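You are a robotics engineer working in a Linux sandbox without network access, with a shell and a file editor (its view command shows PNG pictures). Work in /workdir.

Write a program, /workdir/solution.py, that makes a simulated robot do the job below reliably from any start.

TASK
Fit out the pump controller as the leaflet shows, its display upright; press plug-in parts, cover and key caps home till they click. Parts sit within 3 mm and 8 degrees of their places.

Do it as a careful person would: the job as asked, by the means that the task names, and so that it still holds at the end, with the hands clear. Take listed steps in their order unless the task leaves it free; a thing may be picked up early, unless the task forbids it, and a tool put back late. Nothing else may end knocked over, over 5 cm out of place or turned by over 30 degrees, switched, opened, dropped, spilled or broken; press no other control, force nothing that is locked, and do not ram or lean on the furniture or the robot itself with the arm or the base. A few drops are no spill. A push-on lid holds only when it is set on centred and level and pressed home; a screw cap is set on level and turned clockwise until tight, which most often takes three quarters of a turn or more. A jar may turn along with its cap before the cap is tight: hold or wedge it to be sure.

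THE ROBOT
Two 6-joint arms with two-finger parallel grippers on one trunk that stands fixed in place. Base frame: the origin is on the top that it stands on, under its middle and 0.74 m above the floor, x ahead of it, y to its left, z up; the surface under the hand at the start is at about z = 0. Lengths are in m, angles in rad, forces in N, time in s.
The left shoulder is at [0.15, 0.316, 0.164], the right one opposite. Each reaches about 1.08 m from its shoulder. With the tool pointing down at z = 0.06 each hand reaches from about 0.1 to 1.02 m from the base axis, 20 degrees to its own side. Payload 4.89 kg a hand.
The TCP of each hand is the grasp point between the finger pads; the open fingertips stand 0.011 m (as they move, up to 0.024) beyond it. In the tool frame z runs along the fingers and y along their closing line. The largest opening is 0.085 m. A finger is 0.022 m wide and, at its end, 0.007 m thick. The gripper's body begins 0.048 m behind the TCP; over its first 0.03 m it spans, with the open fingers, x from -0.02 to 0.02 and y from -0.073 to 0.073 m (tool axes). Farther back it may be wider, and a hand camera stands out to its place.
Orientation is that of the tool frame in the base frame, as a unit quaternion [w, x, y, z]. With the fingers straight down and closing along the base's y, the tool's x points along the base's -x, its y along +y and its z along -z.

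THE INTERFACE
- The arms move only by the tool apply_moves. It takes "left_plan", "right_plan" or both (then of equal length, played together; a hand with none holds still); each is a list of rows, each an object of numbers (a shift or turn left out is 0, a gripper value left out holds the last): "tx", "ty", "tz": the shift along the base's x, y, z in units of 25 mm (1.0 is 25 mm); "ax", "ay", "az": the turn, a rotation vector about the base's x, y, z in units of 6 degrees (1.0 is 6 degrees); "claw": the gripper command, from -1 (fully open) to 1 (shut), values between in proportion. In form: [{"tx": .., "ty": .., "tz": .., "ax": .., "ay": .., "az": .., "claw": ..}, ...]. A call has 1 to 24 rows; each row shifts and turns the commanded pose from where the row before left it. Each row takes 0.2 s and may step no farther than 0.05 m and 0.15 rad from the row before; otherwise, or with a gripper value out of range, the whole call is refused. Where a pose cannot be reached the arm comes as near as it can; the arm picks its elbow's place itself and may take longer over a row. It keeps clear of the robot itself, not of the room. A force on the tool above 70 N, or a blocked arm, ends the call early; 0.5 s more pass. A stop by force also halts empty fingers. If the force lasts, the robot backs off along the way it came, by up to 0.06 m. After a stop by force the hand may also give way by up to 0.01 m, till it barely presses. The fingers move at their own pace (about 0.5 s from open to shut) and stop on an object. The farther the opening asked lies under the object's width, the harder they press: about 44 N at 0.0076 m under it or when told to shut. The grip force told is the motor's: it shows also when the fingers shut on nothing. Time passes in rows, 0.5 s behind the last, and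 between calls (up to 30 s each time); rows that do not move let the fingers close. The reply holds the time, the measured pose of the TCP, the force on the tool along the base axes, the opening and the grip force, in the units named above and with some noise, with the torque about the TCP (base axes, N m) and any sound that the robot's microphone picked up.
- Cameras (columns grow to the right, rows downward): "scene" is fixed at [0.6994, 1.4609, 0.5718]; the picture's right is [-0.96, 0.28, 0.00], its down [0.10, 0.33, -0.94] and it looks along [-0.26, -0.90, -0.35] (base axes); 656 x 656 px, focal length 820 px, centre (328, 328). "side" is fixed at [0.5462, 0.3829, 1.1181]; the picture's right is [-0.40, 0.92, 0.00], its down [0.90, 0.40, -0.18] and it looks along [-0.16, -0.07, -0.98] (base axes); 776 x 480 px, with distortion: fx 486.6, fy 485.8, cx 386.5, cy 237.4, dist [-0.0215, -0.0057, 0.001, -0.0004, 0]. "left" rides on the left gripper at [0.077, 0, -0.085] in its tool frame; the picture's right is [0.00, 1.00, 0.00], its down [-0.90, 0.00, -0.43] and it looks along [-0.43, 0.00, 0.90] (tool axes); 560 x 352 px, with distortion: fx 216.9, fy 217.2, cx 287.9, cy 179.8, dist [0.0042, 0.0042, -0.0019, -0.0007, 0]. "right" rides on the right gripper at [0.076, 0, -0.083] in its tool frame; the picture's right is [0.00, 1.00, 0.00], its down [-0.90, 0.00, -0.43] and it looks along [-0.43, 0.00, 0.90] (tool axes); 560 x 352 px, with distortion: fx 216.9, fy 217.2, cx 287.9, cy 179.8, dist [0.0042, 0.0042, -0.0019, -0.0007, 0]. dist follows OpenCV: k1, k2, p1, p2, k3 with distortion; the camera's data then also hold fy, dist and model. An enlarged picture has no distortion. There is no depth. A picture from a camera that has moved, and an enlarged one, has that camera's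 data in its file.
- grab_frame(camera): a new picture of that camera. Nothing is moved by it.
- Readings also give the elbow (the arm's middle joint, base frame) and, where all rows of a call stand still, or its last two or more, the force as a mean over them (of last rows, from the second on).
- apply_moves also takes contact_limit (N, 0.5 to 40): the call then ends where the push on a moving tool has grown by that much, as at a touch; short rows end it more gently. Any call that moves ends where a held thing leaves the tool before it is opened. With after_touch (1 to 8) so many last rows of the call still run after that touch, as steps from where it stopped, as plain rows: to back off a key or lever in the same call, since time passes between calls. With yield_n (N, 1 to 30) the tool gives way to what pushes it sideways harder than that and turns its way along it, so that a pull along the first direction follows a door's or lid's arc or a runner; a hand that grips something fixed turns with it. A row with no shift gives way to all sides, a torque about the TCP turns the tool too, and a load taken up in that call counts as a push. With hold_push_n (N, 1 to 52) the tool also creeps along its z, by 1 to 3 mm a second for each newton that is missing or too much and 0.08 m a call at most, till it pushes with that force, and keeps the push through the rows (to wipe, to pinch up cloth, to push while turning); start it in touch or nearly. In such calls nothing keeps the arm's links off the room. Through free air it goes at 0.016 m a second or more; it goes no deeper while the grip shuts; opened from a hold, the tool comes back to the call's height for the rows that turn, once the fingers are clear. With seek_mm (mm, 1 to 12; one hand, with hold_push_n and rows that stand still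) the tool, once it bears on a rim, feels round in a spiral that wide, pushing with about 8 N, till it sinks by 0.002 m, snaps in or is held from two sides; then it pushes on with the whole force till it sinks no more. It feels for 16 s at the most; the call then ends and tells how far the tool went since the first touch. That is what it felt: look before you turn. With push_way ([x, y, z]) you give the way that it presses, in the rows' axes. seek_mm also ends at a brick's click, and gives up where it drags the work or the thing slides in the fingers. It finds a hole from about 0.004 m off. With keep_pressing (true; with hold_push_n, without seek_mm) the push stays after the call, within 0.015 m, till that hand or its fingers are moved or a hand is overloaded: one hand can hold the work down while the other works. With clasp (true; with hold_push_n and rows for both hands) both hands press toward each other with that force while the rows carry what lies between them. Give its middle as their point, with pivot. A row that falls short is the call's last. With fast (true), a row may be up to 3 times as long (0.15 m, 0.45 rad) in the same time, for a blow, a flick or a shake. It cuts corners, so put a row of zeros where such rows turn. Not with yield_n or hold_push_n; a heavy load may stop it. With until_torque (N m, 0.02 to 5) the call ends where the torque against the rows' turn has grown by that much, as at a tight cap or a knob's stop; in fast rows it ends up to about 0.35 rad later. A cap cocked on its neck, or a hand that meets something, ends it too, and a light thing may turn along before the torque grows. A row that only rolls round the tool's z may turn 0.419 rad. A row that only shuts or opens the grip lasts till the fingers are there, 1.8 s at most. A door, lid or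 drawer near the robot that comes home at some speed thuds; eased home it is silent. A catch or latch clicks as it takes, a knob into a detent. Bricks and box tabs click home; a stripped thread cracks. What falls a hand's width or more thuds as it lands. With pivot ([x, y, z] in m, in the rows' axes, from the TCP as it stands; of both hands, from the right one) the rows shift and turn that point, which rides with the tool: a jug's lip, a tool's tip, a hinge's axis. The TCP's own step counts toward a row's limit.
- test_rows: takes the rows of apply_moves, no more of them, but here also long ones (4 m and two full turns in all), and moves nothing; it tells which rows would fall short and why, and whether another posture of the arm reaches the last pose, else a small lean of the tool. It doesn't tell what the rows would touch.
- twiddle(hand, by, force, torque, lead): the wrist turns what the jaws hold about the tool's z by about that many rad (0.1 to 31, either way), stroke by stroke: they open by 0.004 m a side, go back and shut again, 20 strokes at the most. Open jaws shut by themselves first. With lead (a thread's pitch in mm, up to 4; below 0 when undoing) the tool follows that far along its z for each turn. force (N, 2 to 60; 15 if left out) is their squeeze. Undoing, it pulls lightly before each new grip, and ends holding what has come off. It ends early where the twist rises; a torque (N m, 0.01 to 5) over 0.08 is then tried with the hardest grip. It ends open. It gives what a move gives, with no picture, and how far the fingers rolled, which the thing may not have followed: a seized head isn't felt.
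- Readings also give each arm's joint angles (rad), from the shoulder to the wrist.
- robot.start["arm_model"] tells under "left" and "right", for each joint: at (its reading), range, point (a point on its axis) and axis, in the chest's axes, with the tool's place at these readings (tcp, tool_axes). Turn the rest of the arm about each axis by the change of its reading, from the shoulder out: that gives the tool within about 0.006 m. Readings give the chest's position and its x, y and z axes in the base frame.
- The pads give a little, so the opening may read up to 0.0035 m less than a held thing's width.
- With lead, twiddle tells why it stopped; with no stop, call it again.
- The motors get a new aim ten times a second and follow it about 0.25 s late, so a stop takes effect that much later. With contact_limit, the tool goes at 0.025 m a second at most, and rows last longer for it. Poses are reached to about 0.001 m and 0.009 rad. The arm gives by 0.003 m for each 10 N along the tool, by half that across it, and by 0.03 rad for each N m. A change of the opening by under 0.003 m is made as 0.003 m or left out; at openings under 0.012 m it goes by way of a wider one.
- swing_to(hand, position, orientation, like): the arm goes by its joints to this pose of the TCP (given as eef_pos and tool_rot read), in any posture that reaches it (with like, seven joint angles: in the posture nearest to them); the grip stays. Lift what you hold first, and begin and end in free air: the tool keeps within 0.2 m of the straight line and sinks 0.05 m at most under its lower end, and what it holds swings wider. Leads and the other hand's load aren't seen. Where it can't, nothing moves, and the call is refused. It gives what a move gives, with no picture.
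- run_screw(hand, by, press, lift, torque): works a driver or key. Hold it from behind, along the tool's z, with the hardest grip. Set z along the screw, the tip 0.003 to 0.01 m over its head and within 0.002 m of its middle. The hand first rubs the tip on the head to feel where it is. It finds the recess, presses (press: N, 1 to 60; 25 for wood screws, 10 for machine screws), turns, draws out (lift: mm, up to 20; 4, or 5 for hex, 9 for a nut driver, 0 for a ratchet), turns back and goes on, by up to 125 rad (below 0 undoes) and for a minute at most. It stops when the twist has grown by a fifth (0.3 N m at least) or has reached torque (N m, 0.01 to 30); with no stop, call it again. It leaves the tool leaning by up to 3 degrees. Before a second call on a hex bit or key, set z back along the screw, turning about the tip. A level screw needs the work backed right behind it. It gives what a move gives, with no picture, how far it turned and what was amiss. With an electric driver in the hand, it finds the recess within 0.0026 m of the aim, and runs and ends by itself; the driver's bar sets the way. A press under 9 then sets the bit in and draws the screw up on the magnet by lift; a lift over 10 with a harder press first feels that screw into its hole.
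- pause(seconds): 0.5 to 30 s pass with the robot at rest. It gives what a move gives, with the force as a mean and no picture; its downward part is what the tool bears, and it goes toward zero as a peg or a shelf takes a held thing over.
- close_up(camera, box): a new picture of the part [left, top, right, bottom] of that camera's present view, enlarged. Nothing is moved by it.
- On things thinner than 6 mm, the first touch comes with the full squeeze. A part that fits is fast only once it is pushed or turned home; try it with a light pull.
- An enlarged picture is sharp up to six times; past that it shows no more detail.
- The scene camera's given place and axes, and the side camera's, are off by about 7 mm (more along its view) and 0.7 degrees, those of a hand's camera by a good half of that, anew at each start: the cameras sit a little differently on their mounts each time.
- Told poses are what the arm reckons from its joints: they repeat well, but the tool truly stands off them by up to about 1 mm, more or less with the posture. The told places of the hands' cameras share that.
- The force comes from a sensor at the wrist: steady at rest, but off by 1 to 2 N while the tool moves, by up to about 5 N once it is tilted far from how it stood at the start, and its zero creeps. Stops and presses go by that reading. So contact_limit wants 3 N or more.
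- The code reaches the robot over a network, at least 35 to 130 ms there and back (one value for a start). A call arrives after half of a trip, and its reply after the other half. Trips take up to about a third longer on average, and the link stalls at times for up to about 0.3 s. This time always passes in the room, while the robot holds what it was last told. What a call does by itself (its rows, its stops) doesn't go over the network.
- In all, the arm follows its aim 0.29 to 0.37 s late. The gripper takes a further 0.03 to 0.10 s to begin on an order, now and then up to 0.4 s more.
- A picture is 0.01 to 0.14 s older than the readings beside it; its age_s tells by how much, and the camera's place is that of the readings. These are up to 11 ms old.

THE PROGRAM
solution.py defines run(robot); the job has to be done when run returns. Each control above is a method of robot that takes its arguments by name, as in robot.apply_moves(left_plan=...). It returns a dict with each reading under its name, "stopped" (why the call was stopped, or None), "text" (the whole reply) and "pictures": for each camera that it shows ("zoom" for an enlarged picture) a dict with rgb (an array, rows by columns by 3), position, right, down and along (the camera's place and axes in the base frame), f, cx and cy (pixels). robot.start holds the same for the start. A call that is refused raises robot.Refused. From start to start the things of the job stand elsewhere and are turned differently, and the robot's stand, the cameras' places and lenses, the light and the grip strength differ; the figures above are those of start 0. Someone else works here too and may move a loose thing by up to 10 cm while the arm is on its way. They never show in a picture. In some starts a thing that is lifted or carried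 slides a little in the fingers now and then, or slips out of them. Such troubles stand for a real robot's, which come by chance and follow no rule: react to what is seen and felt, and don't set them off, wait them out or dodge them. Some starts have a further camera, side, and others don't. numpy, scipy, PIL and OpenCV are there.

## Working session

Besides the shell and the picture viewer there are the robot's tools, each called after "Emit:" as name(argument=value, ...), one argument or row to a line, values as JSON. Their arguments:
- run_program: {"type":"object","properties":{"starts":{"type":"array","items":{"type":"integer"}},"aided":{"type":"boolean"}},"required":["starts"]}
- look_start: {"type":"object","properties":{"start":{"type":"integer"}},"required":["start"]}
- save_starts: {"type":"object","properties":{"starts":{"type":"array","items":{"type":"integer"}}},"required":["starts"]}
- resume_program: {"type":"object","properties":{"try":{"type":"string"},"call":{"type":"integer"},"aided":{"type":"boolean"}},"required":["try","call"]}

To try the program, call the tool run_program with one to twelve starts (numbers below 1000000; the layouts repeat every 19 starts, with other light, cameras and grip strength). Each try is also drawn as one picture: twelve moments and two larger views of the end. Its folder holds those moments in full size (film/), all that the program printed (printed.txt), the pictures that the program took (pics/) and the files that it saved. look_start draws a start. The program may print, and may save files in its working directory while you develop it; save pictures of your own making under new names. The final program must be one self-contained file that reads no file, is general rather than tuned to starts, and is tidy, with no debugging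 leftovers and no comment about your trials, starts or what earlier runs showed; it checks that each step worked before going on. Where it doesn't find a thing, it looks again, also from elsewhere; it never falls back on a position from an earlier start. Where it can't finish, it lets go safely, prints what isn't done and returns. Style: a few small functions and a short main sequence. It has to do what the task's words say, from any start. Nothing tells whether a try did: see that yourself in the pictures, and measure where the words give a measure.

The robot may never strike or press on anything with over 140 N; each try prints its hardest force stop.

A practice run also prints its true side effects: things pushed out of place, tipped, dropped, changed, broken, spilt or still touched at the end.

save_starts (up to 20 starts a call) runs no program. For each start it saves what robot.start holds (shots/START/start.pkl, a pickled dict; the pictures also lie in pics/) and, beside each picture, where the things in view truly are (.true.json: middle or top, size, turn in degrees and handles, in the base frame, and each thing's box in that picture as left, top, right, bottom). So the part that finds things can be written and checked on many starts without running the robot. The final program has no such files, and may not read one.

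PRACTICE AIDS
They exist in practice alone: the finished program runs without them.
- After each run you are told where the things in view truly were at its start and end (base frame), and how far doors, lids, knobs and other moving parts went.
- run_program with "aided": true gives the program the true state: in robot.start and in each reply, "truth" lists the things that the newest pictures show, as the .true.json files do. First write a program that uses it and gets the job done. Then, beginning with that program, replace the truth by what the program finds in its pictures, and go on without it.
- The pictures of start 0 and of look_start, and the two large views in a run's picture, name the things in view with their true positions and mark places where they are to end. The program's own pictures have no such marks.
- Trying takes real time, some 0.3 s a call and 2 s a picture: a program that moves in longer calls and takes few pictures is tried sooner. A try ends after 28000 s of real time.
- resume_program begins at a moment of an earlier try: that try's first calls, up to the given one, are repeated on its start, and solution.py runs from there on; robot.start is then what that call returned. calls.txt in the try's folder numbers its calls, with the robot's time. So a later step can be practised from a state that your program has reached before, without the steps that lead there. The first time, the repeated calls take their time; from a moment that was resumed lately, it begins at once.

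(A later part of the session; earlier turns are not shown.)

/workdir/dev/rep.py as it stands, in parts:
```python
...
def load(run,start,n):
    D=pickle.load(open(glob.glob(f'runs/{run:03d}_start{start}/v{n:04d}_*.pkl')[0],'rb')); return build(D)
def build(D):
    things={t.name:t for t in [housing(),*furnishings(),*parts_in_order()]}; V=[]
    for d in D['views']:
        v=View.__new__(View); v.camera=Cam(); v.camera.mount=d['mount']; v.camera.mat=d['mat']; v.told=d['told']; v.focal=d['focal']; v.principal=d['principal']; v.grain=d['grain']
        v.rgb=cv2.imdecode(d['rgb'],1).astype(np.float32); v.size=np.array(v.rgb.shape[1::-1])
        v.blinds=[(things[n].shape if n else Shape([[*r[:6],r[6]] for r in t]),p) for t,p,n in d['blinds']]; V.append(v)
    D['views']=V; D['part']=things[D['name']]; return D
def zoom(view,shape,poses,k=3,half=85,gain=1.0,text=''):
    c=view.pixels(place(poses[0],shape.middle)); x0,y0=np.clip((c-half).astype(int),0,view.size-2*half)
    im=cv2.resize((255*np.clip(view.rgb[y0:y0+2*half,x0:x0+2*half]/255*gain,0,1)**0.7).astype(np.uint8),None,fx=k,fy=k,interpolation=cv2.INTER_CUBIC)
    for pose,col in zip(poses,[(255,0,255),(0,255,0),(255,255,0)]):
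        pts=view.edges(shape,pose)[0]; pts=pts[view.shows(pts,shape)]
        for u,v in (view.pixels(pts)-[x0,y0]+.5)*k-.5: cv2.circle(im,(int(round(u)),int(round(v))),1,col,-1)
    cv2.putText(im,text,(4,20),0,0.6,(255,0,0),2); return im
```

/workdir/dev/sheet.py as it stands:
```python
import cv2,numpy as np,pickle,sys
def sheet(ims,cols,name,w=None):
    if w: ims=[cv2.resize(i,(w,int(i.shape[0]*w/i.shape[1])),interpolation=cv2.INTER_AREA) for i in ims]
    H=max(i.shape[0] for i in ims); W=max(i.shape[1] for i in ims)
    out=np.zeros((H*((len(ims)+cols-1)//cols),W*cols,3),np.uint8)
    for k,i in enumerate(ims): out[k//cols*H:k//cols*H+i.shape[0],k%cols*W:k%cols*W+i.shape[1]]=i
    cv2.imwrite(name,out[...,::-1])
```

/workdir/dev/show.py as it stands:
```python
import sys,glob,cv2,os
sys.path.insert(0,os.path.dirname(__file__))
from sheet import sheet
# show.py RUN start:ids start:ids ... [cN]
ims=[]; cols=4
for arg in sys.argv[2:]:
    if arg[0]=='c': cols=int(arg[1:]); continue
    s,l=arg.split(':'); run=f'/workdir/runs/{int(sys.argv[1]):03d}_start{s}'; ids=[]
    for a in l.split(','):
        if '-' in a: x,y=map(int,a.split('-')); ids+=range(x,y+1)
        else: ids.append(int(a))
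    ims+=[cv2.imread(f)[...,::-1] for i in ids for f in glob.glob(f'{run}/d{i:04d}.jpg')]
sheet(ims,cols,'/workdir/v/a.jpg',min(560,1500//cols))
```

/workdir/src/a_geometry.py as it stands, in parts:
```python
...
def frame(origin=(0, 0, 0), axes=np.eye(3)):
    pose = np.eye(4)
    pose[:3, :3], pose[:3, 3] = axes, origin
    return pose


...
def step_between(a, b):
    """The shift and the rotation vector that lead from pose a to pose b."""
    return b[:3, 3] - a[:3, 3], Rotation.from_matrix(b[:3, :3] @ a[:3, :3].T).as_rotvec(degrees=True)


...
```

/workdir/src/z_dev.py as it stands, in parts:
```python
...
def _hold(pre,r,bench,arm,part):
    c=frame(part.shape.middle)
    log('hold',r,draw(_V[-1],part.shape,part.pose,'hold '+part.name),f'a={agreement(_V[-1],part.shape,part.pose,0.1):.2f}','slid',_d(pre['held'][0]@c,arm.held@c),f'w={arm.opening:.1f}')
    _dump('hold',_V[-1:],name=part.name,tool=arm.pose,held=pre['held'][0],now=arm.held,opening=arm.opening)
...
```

View /workdir/v/a.jpg

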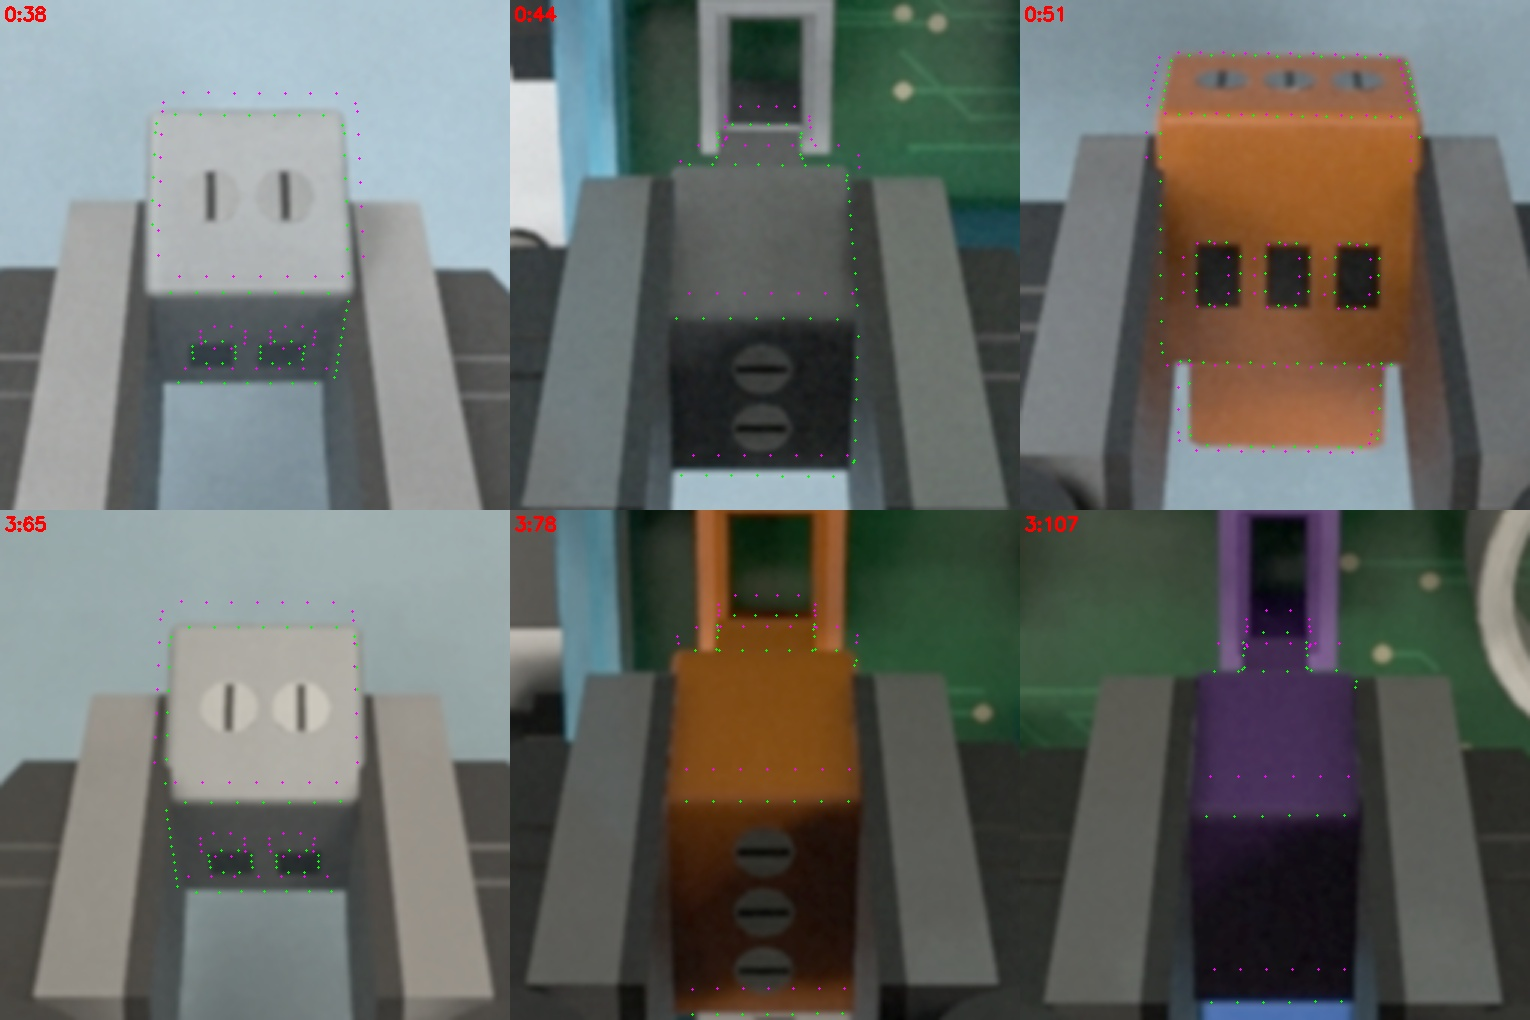

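```bash
cd /workdir/dev && python3 - <<'E'
from rep import *
np.set_printoptions(precision=2)
for s in (0,3):
  for f in sorted(glob.glob(f'runs/014_start{s}/v*_hold.pkl'))[:14]:
    D=build(pickle.load(open(f,'rb'))); v=D['views'][0]; T=inv(D['tool'])@v.told
    c=frame(D['part'].shape.middle)
    print(s,f[-13:-9],T[:3,3],Rotation.from_matrix(T[:3,:3]).as_rotvec(degrees=True),'slid',step_between(D['held']@c,D['now']@c)[0],'down',-D['tool'][2,:3], v.principal, v.focal)
E
cat ../runs/014_start0/pics/$(ls ../runs/014_start0/pics | grep zoom.json | sed -n 40p); sed -n 95,104p ../runs/014_start0/calls.txt | cut -c1-200
```

```text
0 0036 [ 77.32   0.49 -84.39] [-20.02 -19.8   88.42] slid [-1.22  0.61  0.9 ] down [-0.17  0.    0.98] [278.8  80.1] 534.7
0 0038 [ 76.78  -0.98 -84.59] [-19.96 -19.96  88.42] slid [-3.31 -0.66  2.53] down [-0.82 -0.    0.57] [278.8 100. ] 533.4
0 0039 [ 76.55  -0.59 -84.54] [-19.99 -20.05  88.44] slid [-0.15  0.01 -0.13] down [-0.82  0.    0.57] [281.4  92.6] 550.5
0 0040 [ 76.79  -0.76 -84.28] [-19.87 -19.93  88.37] slid [ 0.28 -0.    0.17] down [-0.82 -0.01  0.57] [281.4  89.9] 550.5
0 0044 [ 76.23  -0.41 -84.66] [-19.96 -20.11  88.45] slid [-2.09 -0.79  0.43] down [0. 0. 1.] [278.9  87.5] 550.5
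0 0051 [ 77.02   0.61 -84.59] [-20.06 -19.92  88.31] slid [-1.43  0.76  2.15] down [-0.18  0.01  0.98] [278.9  77.9] 533.2
0 0056 [ 75.6    0.6  -83.28] [-19.91 -20.13  88.39] slid [-1.83  0.33  0.36] down [-0.82  0.01  0.57] [289.7  83.5] 593.4
0 0060 [ 76.29  -0.47 -84.48] [-20.05 -20.05  88.31] slid [-1.28 -0.61  0.83] down [-0.01  0.    1.  ] [278.9  88.6] 542.7
0 0067 [ 76.66   0.98 -84.73] [-20.   -19.89  88.39] slid [-0.35  1.    1.23] down [-0.17 -0.    0.99] [278.9  76.5] 527.4
0 0069 [ 77.06   0.6  -84.33] [-20.14 -19.97  88.45] slid [-0.14  0.66  0.3 ] down [-0.18 -0.    0.98] [278.8  75.1] 534.7
0 0071 [ 77.24   0.79 -84.19] [-20.05 -19.96  88.39] slid [0.04 0.79 0.07] down [-0.18 -0.    0.98] [278.9  76.5] 527.4
0 0073 [ 76.93   0.68 -84.49] [-20.03 -19.88  88.34] slid [-0.24  0.78  0.11] down [-0.17  0.    0.99] [278.9  81.4] 527.4
0 0077 [ 77.06  -0.75 -84.77] [-19.89 -20.01  88.4 ] slid [-3.03 -0.67  3.29] down [-0.82 -0.    0.57] [278.9  95.9] 527.7
0 0079 [ 75.99  -0.2  -84.7 ] [-19.96 -20.    88.31] slid [ 1.14 -0.08 -1.03] down [-0.    0.01  1.  ] [278.9  91.3] 542.4
3 0065 [ 76.56   0.44 -84.8 ] [-20.03 -20.    88.36] slid [-3.88  0.47  3.22] down [-0.82  0.01  0.57] [286.5 101.5] 558.6
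3 0067 [ 76.18  -0.37 -84.82] [-19.95 -19.89  88.55] slid [-2.   -0.45 -0.82] down [ 0.01 -0.    1.  ] [286.6  98. ] 566.8
3 0074 [ 77.27   0.72 -84.51] [-20.02 -20.01  88.48] slid [-0.01  0.72  1.38] down [-0.17  0.01  0.98] [286.5  83.7] 558.3
3 0076 [ 76.93   0.86 -84.66] [-20.   -19.99  88.42] slid [-0.35  0.8  -1.14] down [-0.82  0.    0.58] [286.5 104.2] 558.3
3 0078 [ 76.12  -0.28 -84.74] [-19.99 -19.96  88.53] slid [-1.92 -0.08 -0.37] down [0.01 0.   1.  ] [286.7  94.4] 573.4
3 0085 [ 77.01   0.31 -84.52] [-20.   -19.93  88.46] slid [-0.09  0.02 -0.06] down [-0.82  0.01  0.57] [286.5 104.2] 558.3
3 0087 [ 76.37  -0.26 -84.45] [-20.05 -20.04  88.43] slid [-0.26 -0.02 -0.13] down [-0.01  0.01  1.  ] [286.6  95.4] 566.8
3 0094 [ 76.5    0.66 -84.44] [-20.01 -20.01  88.54] slid [-0.54  0.6   0.63] down [-0.16 -0.    0.99] [286.9  79.5] 584.2
3 0096 [ 76.74   0.78 -85.08] [-19.96 -19.97  88.42] slid [-0.81  0.63 -0.32] down [-0.82  0.    0.57] [287. 101.] 584.2
3 0098 [ 75.95  -0.44 -84.6 ] [-20.06 -19.95  88.48] slid [-2.06  0.06 -0.19] down [-0. -0.  1.] [287.   93.3] 601.7
3 0105 [ 76.65   0.77 -85.3 ] [-19.99 -19.95  88.39] slid [-3.05  0.59  3.02] down [-0.82  0.    0.57] [287. 101.] 584.2
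3 0107 [ 76.2   -0.23 -84.83] [-19.92 -19.99  88.47] slid [-1.71 -0.22 -1.13] down [ 0. -0.  1.] [287.1  93.1] 602.6
3 0114 [ 76.51   0.44 -84.25] [-19.88 -20.02  88.4 ] slid [-0.52  0.25 -0.5 ] down [ 0.71 -0.    0.71] [286.   81.4] 527.4
3 0116 [ 76.23  -0.46 -84.54] [-20.01 -20.    88.39] slid [-0.15 -0.02 -0.1 ] down [-0. -0.  1.] [286.  97.] 520.1
{"position": [0.3635, 0.2998, 0.3846], "right": [0.852, 0.5234, 0.0041], "down": [0.4704, -0.769, 0.4329], "along": [0.2297, -0.3669, -0.9014], "f": 1317.4, "cx": 1545.9, "cy": 184.0, "age_s": 0.017}95 113.2 s apply_moves
96 114.3 s apply_moves
97 115.5 s apply_moves
98 115.6 s test_rows
99 118.5 s apply_moves
100 118.7 s close_up
101 120.0 s apply_moves
102 121.3 s apply_moves
103 124.5 s apply_moves
104 125.7 s apply_moves
```

```bash
cd /workdir && python3 dev/show.py 14 0:57,58,151,152,153,154 3:80,81,143,144,145,147 c4; python3 - <<'E'
import pickle
L=pickle.load(open('/workdir/dev/log5.pkl','rb'))
print(type(L), len(L)); x=L[0]; print(type(x), x.keys() if hasattr(x,'keys') else [type(y) for y in x])
for x in L[:6]:
    for y in (x if isinstance(x,(list,tuple)) else [x]):
        if isinstance(y,dict): print([k for k in y][:30])
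E
```

```text
<class 'list'> 129
<class 'dict'> dict_keys(['position', 'right', 'down', 'along', 'f', 'cx', 'cy', 'age_s', 'rgb', 'tag', 'read'])
['position', 'right', 'down', 'along', 'f', 'cx', 'cy', 'age_s', 'rgb', 'tag', 'read']
['position', 'right', 'down', 'along', 'f', 'cx', 'cy', 'age_s', 'rgb', 'tag', 'read']
['position', 'right', 'down', 'along', 'f', 'cx', 'cy', 'age_s', 'rgb', 'tag', 'read']
['position', 'right', 'down', 'along', 'f', 'cx', 'cy', 'age_s', 'rgb', 'tag', 'read']
['position', 'right', 'down', 'along', 'f', 'cx', 'cy', 'age_s', 'rgb', 'tag', 'read']
['position', 'right', 'down', 'along', 'f', 'cx', 'cy', 'age_s', 'rgb', 'tag', 'read']
```

View /workdir/v/a.jpg

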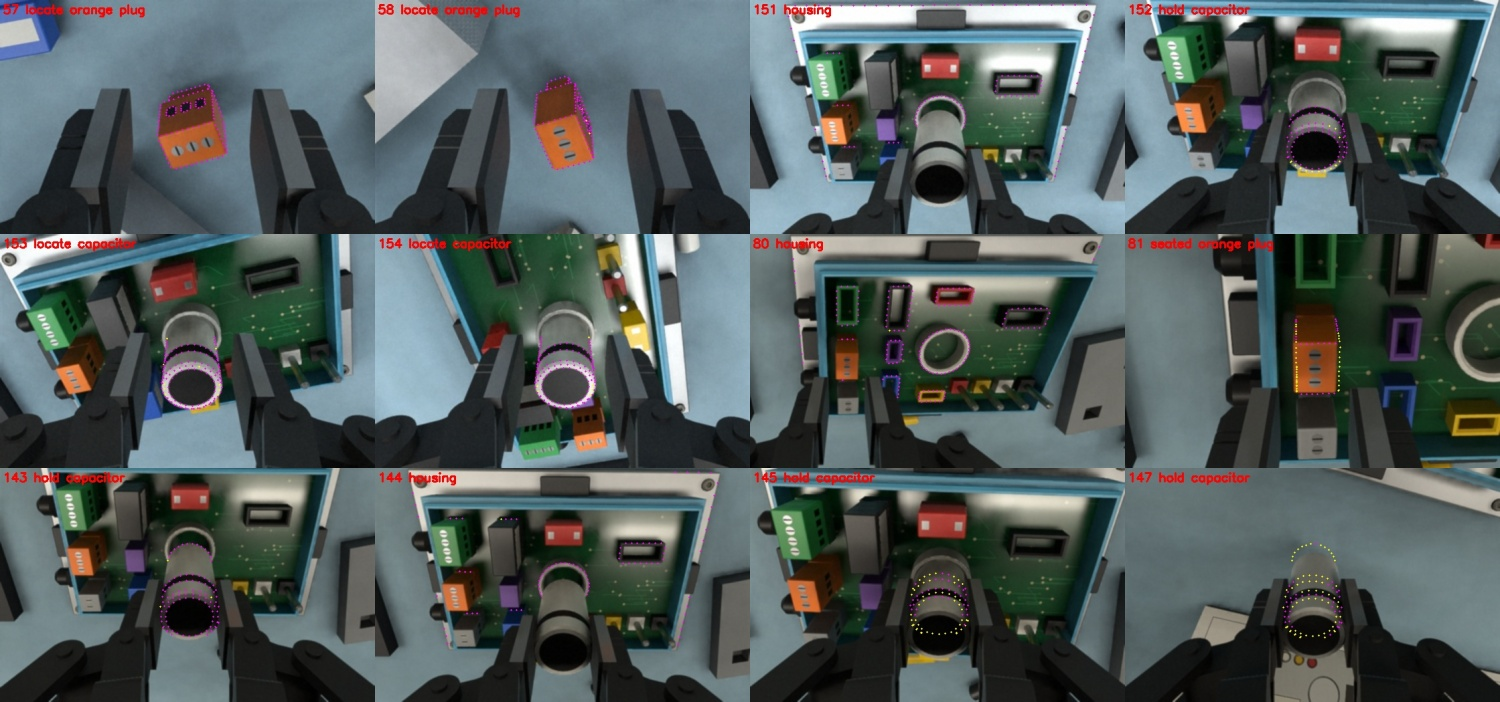

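```bash
cd /workdir && grep -A44 'DONE red fuse' runs/014_start0/log.txt | tail -31 | cut -c1-220; ls v/ | head -50; ls runs/00[2-6]_start0/*.png runs/00[2-6]_start0/*.jpg 2>/dev/null | head -30
```

```text
[1084|792] locate capacitor left True ['#153', '#154'] [0.93, 0.96] (407.1,230.2,20.4) +z off=0.4 yaw=59.8 moved [-1.2, 0.5, 1.4] [-1.8, -0.3, 104.1]
[1096|802] take capacitor left #155 a=0.87 seen [0.1, 0.1, 0.0] [-0.0, -0.0, -0.0] width 28.5/28/40 tool (406.8,230.3,107.1) -z off=0.4 yaw=164.8 held [0.5, 0.0, 0.4] [-0.1, 0.3, 0.0]
[1102|805] hold True #156 a=0.90 slid [-0.5, -0.1, -0.6] [0.2, 0.0, -0.0] w=28.5
[1102|806] housing #157 [-0.1, -0.4, 0.0] [0.0, 0.0, 0.1]
[1106|809]   send {'contact_limit': 5} stopped: the force on the tool changed by as much as w heard: None F [0.4, -0.5, -0.9] part in housing (0.5,-0.1,30.9) +z off=0.1 yaw=-15.0 []
[1109|810]   send {'hold_push_n': 30, 'seek_mm': 3} stopped:  it sank and bears again, or is held from two heard: None F [-0.1, -1.2, 1.7] part in housing (0.4,-0.0,20.5) +z off=0.8 yaw=-15.0 [[0.0005, 0.0006, -0.0099]]
[1112|811]   send {'hold_push_n': 45} stopped: None heard: None F [-9.0, -0.2, 44.0] part in housing (-0.2,1.8,18.5) +z off=0.6 yaw=-15.0 []
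[1112|812] hold True #158 a=0.78 slid [-0.1, -0.0, -0.1] [-0.0, 1.3, 0.0] w=28.1
[1126|823] locate capacitor left True ['#159', '#160'] [0.95, 0.95] (407.5,230.8,20.6) +z off=0.4 yaw=81.9 moved [-1.2, 1.9, 2.0] [2.0, -1.0, -128.3]
[1137|833] take capacitor left #161 a=0.91 seen [-0.1, 0.3, 0.0] [-0.0, -0.0, -0.0] width 27.7/28/40 tool (408.1,230.5,108.0) -z off=0.3 yaw=171.7 held [0.4, 0.1, 0.7] [-0.1, -0.4, -0.1]
[1143|836] hold True #162 a=0.93 slid [-0.7, -0.2, -0.4] [-0.1, 0.1, -0.0] w=27.7
[1143|837] housing #163 [0.2, 0.2, 0.0] [0.0, 0.0, -0.1]
[1148|840]   send {'contact_limit': 5} stopped: the force on the tool changed by as much as w heard: None F [0.8, -0.9, -0.9] part in housing (0.7,0.1,20.9) +z off=0.3 yaw=0.0 []
[1157|841]   send {'hold_push_n': 30, 'seek_mm': 3} stopped:  it sank and bears again, or is held from two heard: None F [0.7, -0.8, 0.7] part in housing (1.2,0.1,21.0) +z off=2.3 yaw=0.7 [[-0.0004, -0.0032, 0.0002]]
[1160|842]   send {'hold_push_n': 45} stopped: None heard: None F [-8.0, 2.2, 43.6] part in housing (0.3,0.7,18.3) +z off=2.0 yaw=0.6 []
[1160|843] hold True #164 a=0.81 slid [-0.6, -0.3, 0.7] [-0.5, 3.3, 0.0] w=27.7
[1174|854] locate capacitor left True ['#165', '#166'] [0.94, 0.96] (407.0,230.1,20.5) +z off=0.3 yaw=0.6 moved [-1.1, 1.0, 2.9] [-1.8, 1.2, 134.9]
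[1185|864] take capacitor left #167 a=0.90 seen [-0.0, 0.1, 0.0] [-0.0, -0.0, -0.0] width 28.1/28/40 tool (406.1,229.7,107.3) -z off=0.3 yaw=165.3 held [-0.5, -0.0, 0.5] [0.0, -0.0, -0.3]
[1190|867] hold True #168 a=0.92 slid [-0.1, -0.0, -0.1] [-0.0, 0.5, 0.0] w=28.1
[1190|868] housing #169 [-0.3, -0.1, 0.0] [0.0, 0.0, 0.1]
[1195|871]   send {'contact_limit': 5} stopped: the force on the tool changed by as much as w heard: None F [0.5, -1.5, -0.3] part in housing (0.3,0.6,31.0) +z off=0.2 yaw=-74.9 []
[1198|872]   send {'hold_push_n': 30, 'seek_mm': 3} stopped:  it sank and bears again, or is held from two heard: None F [0.4, -0.7, 1.1] part in housing (0.7,0.1,20.7) +z off=0.2 yaw=-74.9 [[0.0, 0.0007, -0.0096]]
[1200|873]   send {'hold_push_n': 45} stopped: None heard: None F [-6.4, 0.1, 43.4] part in housing (-0.3,1.6,17.7) +z off=0.1 yaw=-74.9 []
[1200|874] hold True #170 a=0.83 slid [-1.1, -0.3, -0.2] [-0.5, 1.7, 0.0] w=28.1
[1214|885] locate capacitor left True ['#171', '#172'] [0.93, 0.96] (407.5,231.1,20.3) +z off=0.5 yaw=-127.9 moved [-0.4, 1.4, 2.3] [0.8, 1.3, 81.8]
[1226|895] take capacitor left #173 a=0.89 seen [0.2, -0.1, 0.0] [-0.0, -0.0, -0.0] width 27.7/28/40 tool (407.1,230.5,107.4) -z off=0.3 yaw=171.7 held [0.0, 0.1, 0.4] [-0.3, -0.0, -0.3]
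[1231|898] hold True #174 a=0.93 slid [-0.3, -0.5, -0.4] [-0.4, 0.3, 0.0] w=27.7
[1231|899] housing #175 [0.1, 0.6, 0.0] [0.0, 0.0, -0.1]
[1250|903]   send {'hold_push_n': 30, 'seek_mm': 3} stopped:  it sank and bears again, or is held from two heard: None F [0.1, -0.8, 0.7] part in housing (0.2,-0.3,20.8) +z off=1.2 yaw=151.2 [[-0.0013, 0.0011, 0.0]]
[1252|904]   send {'hold_push_n': 45} stopped: None heard: None F [-6.3, -0.5, 43.4] part in housing (-0.4,2.4,18.9) +z off=1.8 yaw=151.2 []
[1252|905] hold True #176 a=0.88 slid [-0.1, 0.0, -0.1] [0.0, 0.7, -0.0] w=27.7
a.jpg
a.png
b.jpg
b.png
m0.jpg
m1.jpg
m2.jpg
runs/002_start0/film.png
runs/003_start0/film.png
runs/004_start0/film.png
runs/005_start0/film.png
runs/006_start0/film.png
```

```bash
cd /workdir && python3 - <<'E'
import pickle,sys
sys.path.insert(0,'dev')
from sheet import sheet
L=pickle.load(open('/workdir/dev/log5.pkl','rb'))
print(list(L[0]['read'])); print([x['tag'] for x in L][:129:6])
import glob,cv2
for r in (2,3,4): print(r,len(glob.glob(f'runs/00{r}_start0/pics/*.png')))
ims=[cv2.imread(f)[...,::-1] for f in sorted(glob.glob('runs/002_start0/pics/*zoom.png'))]
print(len(ims)); sheet(ims[:24],6,'/workdir/v/a.jpg',250)
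E
```

```text
['stopped', 't', 'left_eef_pos', 'left_tool_rot', 'left_ft_force', 'left_mean force', 'left_moment', 'left_width', 'left_grasp_force', 'left_joint angles', 'left_elbow', 'right_eef_pos', 'right_tool_rot', 'right_ft_force', 'right_mean force', 'right_moment', 'right_width', 'right_grasp_force', 'right_joint angles', 'right_elbow', 'chest position', 'chest axes']
['housing', 'housing', 'housing', 'housing', 'housing', 'housing', 'housing', 'housing', 'housing', 'housing', 'housing', 'housing', 'housing', 'housing', 'blackholder', 'yfuse', 'cap', 'orange', 'blue', 'whitecap', 'display', 'cover']
2 9
3 4
4 21
5
```

View /workdir/v/a.jpg

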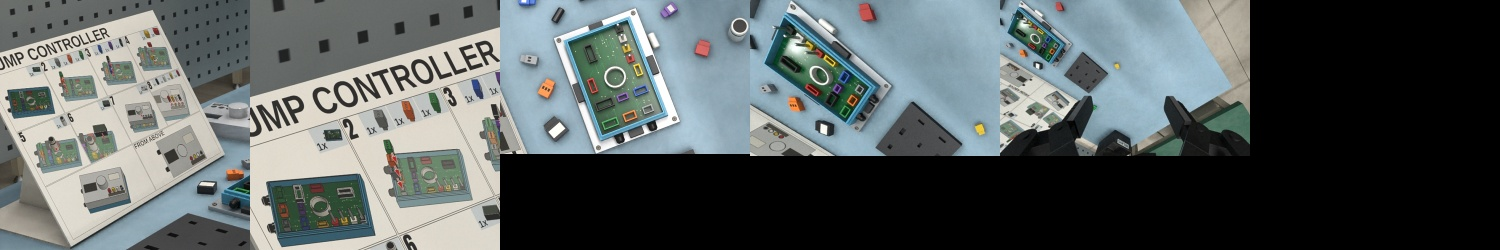

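```bash
cd /workdir && python3 - <<'E'
import sys
sys.path.insert(0,'dev')
from sheet import sheet
import glob,cv2
F=sorted(glob.glob('runs/004_start0/pics/*zoom.png')); print(F)
ims=[cv2.imread(f)[...,::-1] for f in F]
sheet(ims[:18],6,'/workdir/v/a.jpg',250)
E
```

```text
['runs/004_start0/pics/003_zoom.png', 'runs/004_start0/pics/005_zoom.png', 'runs/004_start0/pics/006_zoom.png', 'runs/004_start0/pics/007_zoom.png', 'runs/004_start0/pics/008_zoom.png', 'runs/004_start0/pics/009_zoom.png', 'runs/004_start0/pics/010_zoom.png', 'runs/004_start0/pics/011_zoom.png', 'runs/004_start0/pics/012_zoom.png', 'runs/004_start0/pics/013_zoom.png', 'runs/004_start0/pics/014_zoom.png', 'runs/004_start0/pics/015_zoom.png', 'runs/004_start0/pics/016_zoom.png', 'runs/004_start0/pics/017_zoom.png', 'runs/004_start0/pics/018_zoom.png', 'runs/004_start0/pics/019_zoom.png', 'runs/004_start0/pics/020_zoom.png']
```

View /workdir/v/a.jpg

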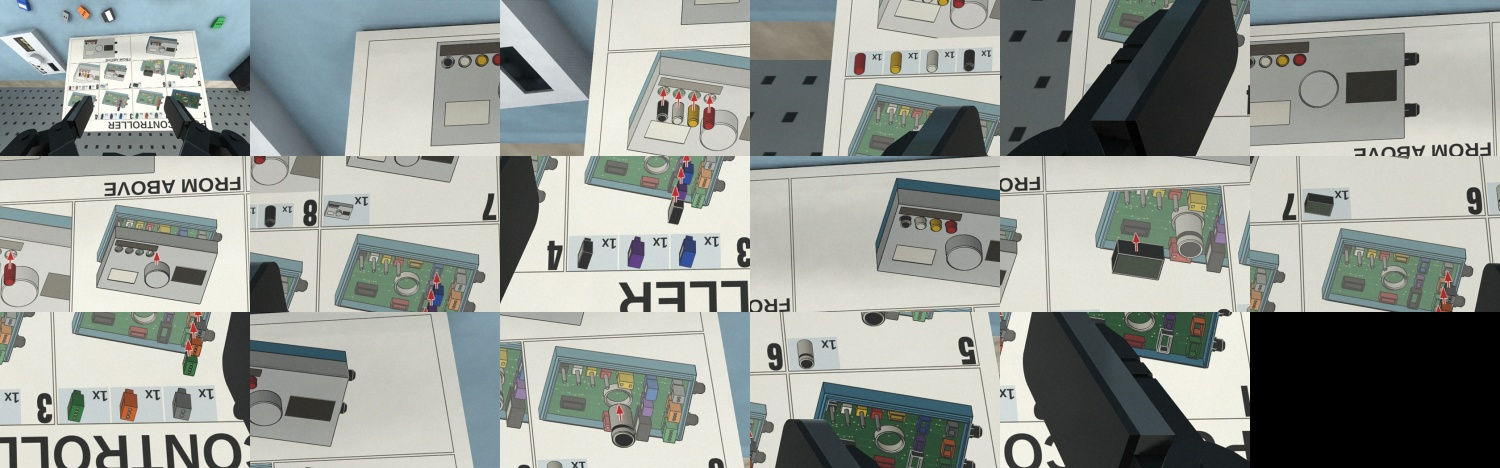

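```bash
cd /workdir && sed -n '/DONE green/,/DONE flow/p' runs/014_start0/log.txt | cut -c1-200 | grep -v -E 'housing #|send'
```

```text
[544|403] DONE green plug cpu 39
[551|409] locate blue relay left True ['#83', '#84'] [0.77, 0.89] (336.6,48.5,6.5) +x off=0.0 yaw=-69.3 moved [-0.6, -0.4, 0.0] [-0.0, 0.0, 0.0]
[551|409] seating_plan blue relay left False 0.0s
[565|419] take blue relay left #85 a=1.00 seen [0.1, 0.3, -0.0] [-0.0, -0.0, 0.5] width 20.9/21/33 tool (340.6,38.5,53.1) -z off=10.2 yaw=-68.8 held [-1.2, 0.0, -0.2] [0.1, -0.2, -0.1]
[568|421] MISHAP in put_down stopped in row 11 (left hand): the held thing left the tool; the commanded pose is now the measured one
[578|430] locate blue relay left False ['#86', '#87'] [0.12, 0.11] (397.6,61.2,33.7) +x off=6.8 yaw=-136.7 moved [0.0, 0.0, 0.0] [0.0, 0.0, 0.0]
[585|433] wide #88 left (388.1,51.8,300.5) -z off=0.2 yaw=-78.6
[585|434] identify #89 OK [('blue relay', 0.98)] (393.3,46.1,9.1) -y off=1.3 yaw=-137.9 1.5s
[594|440] locate blue relay left True ['#90', '#91'] [0.85, 0.98] (393.0,45.7,10.5) -y off=0.0 yaw=-138.2 moved [-0.3, -0.4, 1.4] [-0.8, 1.0, -0.3]
[594|440] seating_plan blue relay left False 0.0s
[605|450] take blue relay left #92 a=1.00 seen [-0.2, 0.2, -0.0] [-0.0, 0.0, 0.8] width 12.9/13/25 tool (374.1,28.2,53.1) -z off=35.3 yaw=-137.1 held [-0.5, -0.1, 0.1] [0.3, 0.2, 0.2]
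[614|454] hold True #93 a=0.78 slid [-0.1, -0.0, -0.0] [-0.0, -0.0, -0.0] w=12.9
[622|459] put blue relay (407.5,40.1,-0.3) +z off=0.1 yaw=-89.7
[633|469] take blue relay left #94 a=1.00 seen [-0.5, 1.2, -0.0] [-0.0, -0.0, -0.2] width 13.3/13/25 tool (406.9,41.3,65.0) -z off=0.4 yaw=-0.2 held [-0.7, 0.1, -0.2] [-0.2, -0.1, -0.3]
[644|473] hold True #95 a=0.83 slid [-0.4, -0.5, 5.1] [-0.5, 12.5, -0.1] w=12.9
[645|475] hold True #96 a=0.98 slid [-2.8, -0.1, -1.8] [-0.2, -10.7, 0.3] w=12.9
[653|479] hold True #97 a=0.97 slid [1.7, 0.8, 1.5] [-0.2, -0.4, 1.0] w=12.9
[662|484] put blue relay (471.8,117.9,-2.7) +z off=0.2 yaw=59.7
[671|492] locate blue relay left True ['#98', '#99'] [0.98, 0.97] (470.3,118.9,0.0) +z off=0.0 yaw=-120.6 moved [-1.5, 1.0, 2.7] [0.2, 0.2, 179.7]
[682|502] take blue relay left #100 a=0.99 seen [-0.0, 0.1, -0.0] [-0.0, -0.0, 1.1] width 12.9/13/25 tool (470.1,119.1,64.7) -z off=0.6 yaw=150.6 held [0.3, -0.1, -0.4] [0.6, 0.3, 0.1]
[685|505] hold True #101 a=0.97 slid [-0.6, 0.6, 0.1] [0.3, 1.0, 0.1] w=12.9
[696|514] proud #104 0.19621571375635227 a=1.00 
[696|514] DONE blue relay cpu 53
[703|520] locate flow module left True ['#105', '#106'] [0.94, 1.0] (275.3,255.5,6.0) +x off=0.0 yaw=150.9 moved [13.2, -8.1, 6.0] [111.1, -62.0, -127.2]
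[703|520] seating_plan flow module left False 0.0s
[720|530] take flow module left #107 a=0.94 seen [0.1, -0.1, -0.0] [0.0, 0.0, -0.4] width 16.0/16/28 tool (267.0,260.3,53.2) -z off=9.9 yaw=150.2 held [0.3, 0.1, 0.3] [0.5, 0.2, -0.2]
[723|533] hold True #108 a=0.99 slid [-1.9, 0.8, 1.0] [0.2, 1.1, 0.1] w=16.0
[732|538] put flow module (486.3,117.7,5.1) +x off=0.4 yaw=-179.9
[732|538] seating_plan flow module left False 0.0s
[742|548] take flow module left #109 a=0.93 seen [1.7, 0.3, 0.0] [-0.0, 0.0, 0.1] width 16.0/16/28 tool (463.1,117.4,53.2) -z off=35.3 yaw=-179.7 held [0.3, -0.0, 0.4] [0.0, 0.2, 0.3]
[749|552] hold True #110 a=1.00 slid [-2.6, -0.4, 2.7] [-0.1, -0.7, -0.2] w=16.0
[758|557] put flow module (434.9,73.2,-5.2) +z off=0.3 yaw=-150.0
[776|568] take flow module left #111 a=0.99 seen [-3.0, 1.6, 0.1] [-0.0, -0.0, -0.5] width 12.2/12/24 tool (431.2,74.8,59.1) -z off=0.4 yaw=-60.5 held [0.3, 0.0, -1.2] [-0.0, -0.2, -0.0]
[779|571] hold True #112 a=0.90 slid [-0.5, -0.0, -1.1] [0.1, 2.9, -0.1] w=12.2
[792|580] proud #115 -0.5596662742119136 a=1.00 
[792|580] DONE flow module cpu 61
```

```bash
cd /workdir && python3 dev/show.py 14 0:83,84,90,91,94,95,96,97,98,99,101,104 c4
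```

```text
(no output)
```

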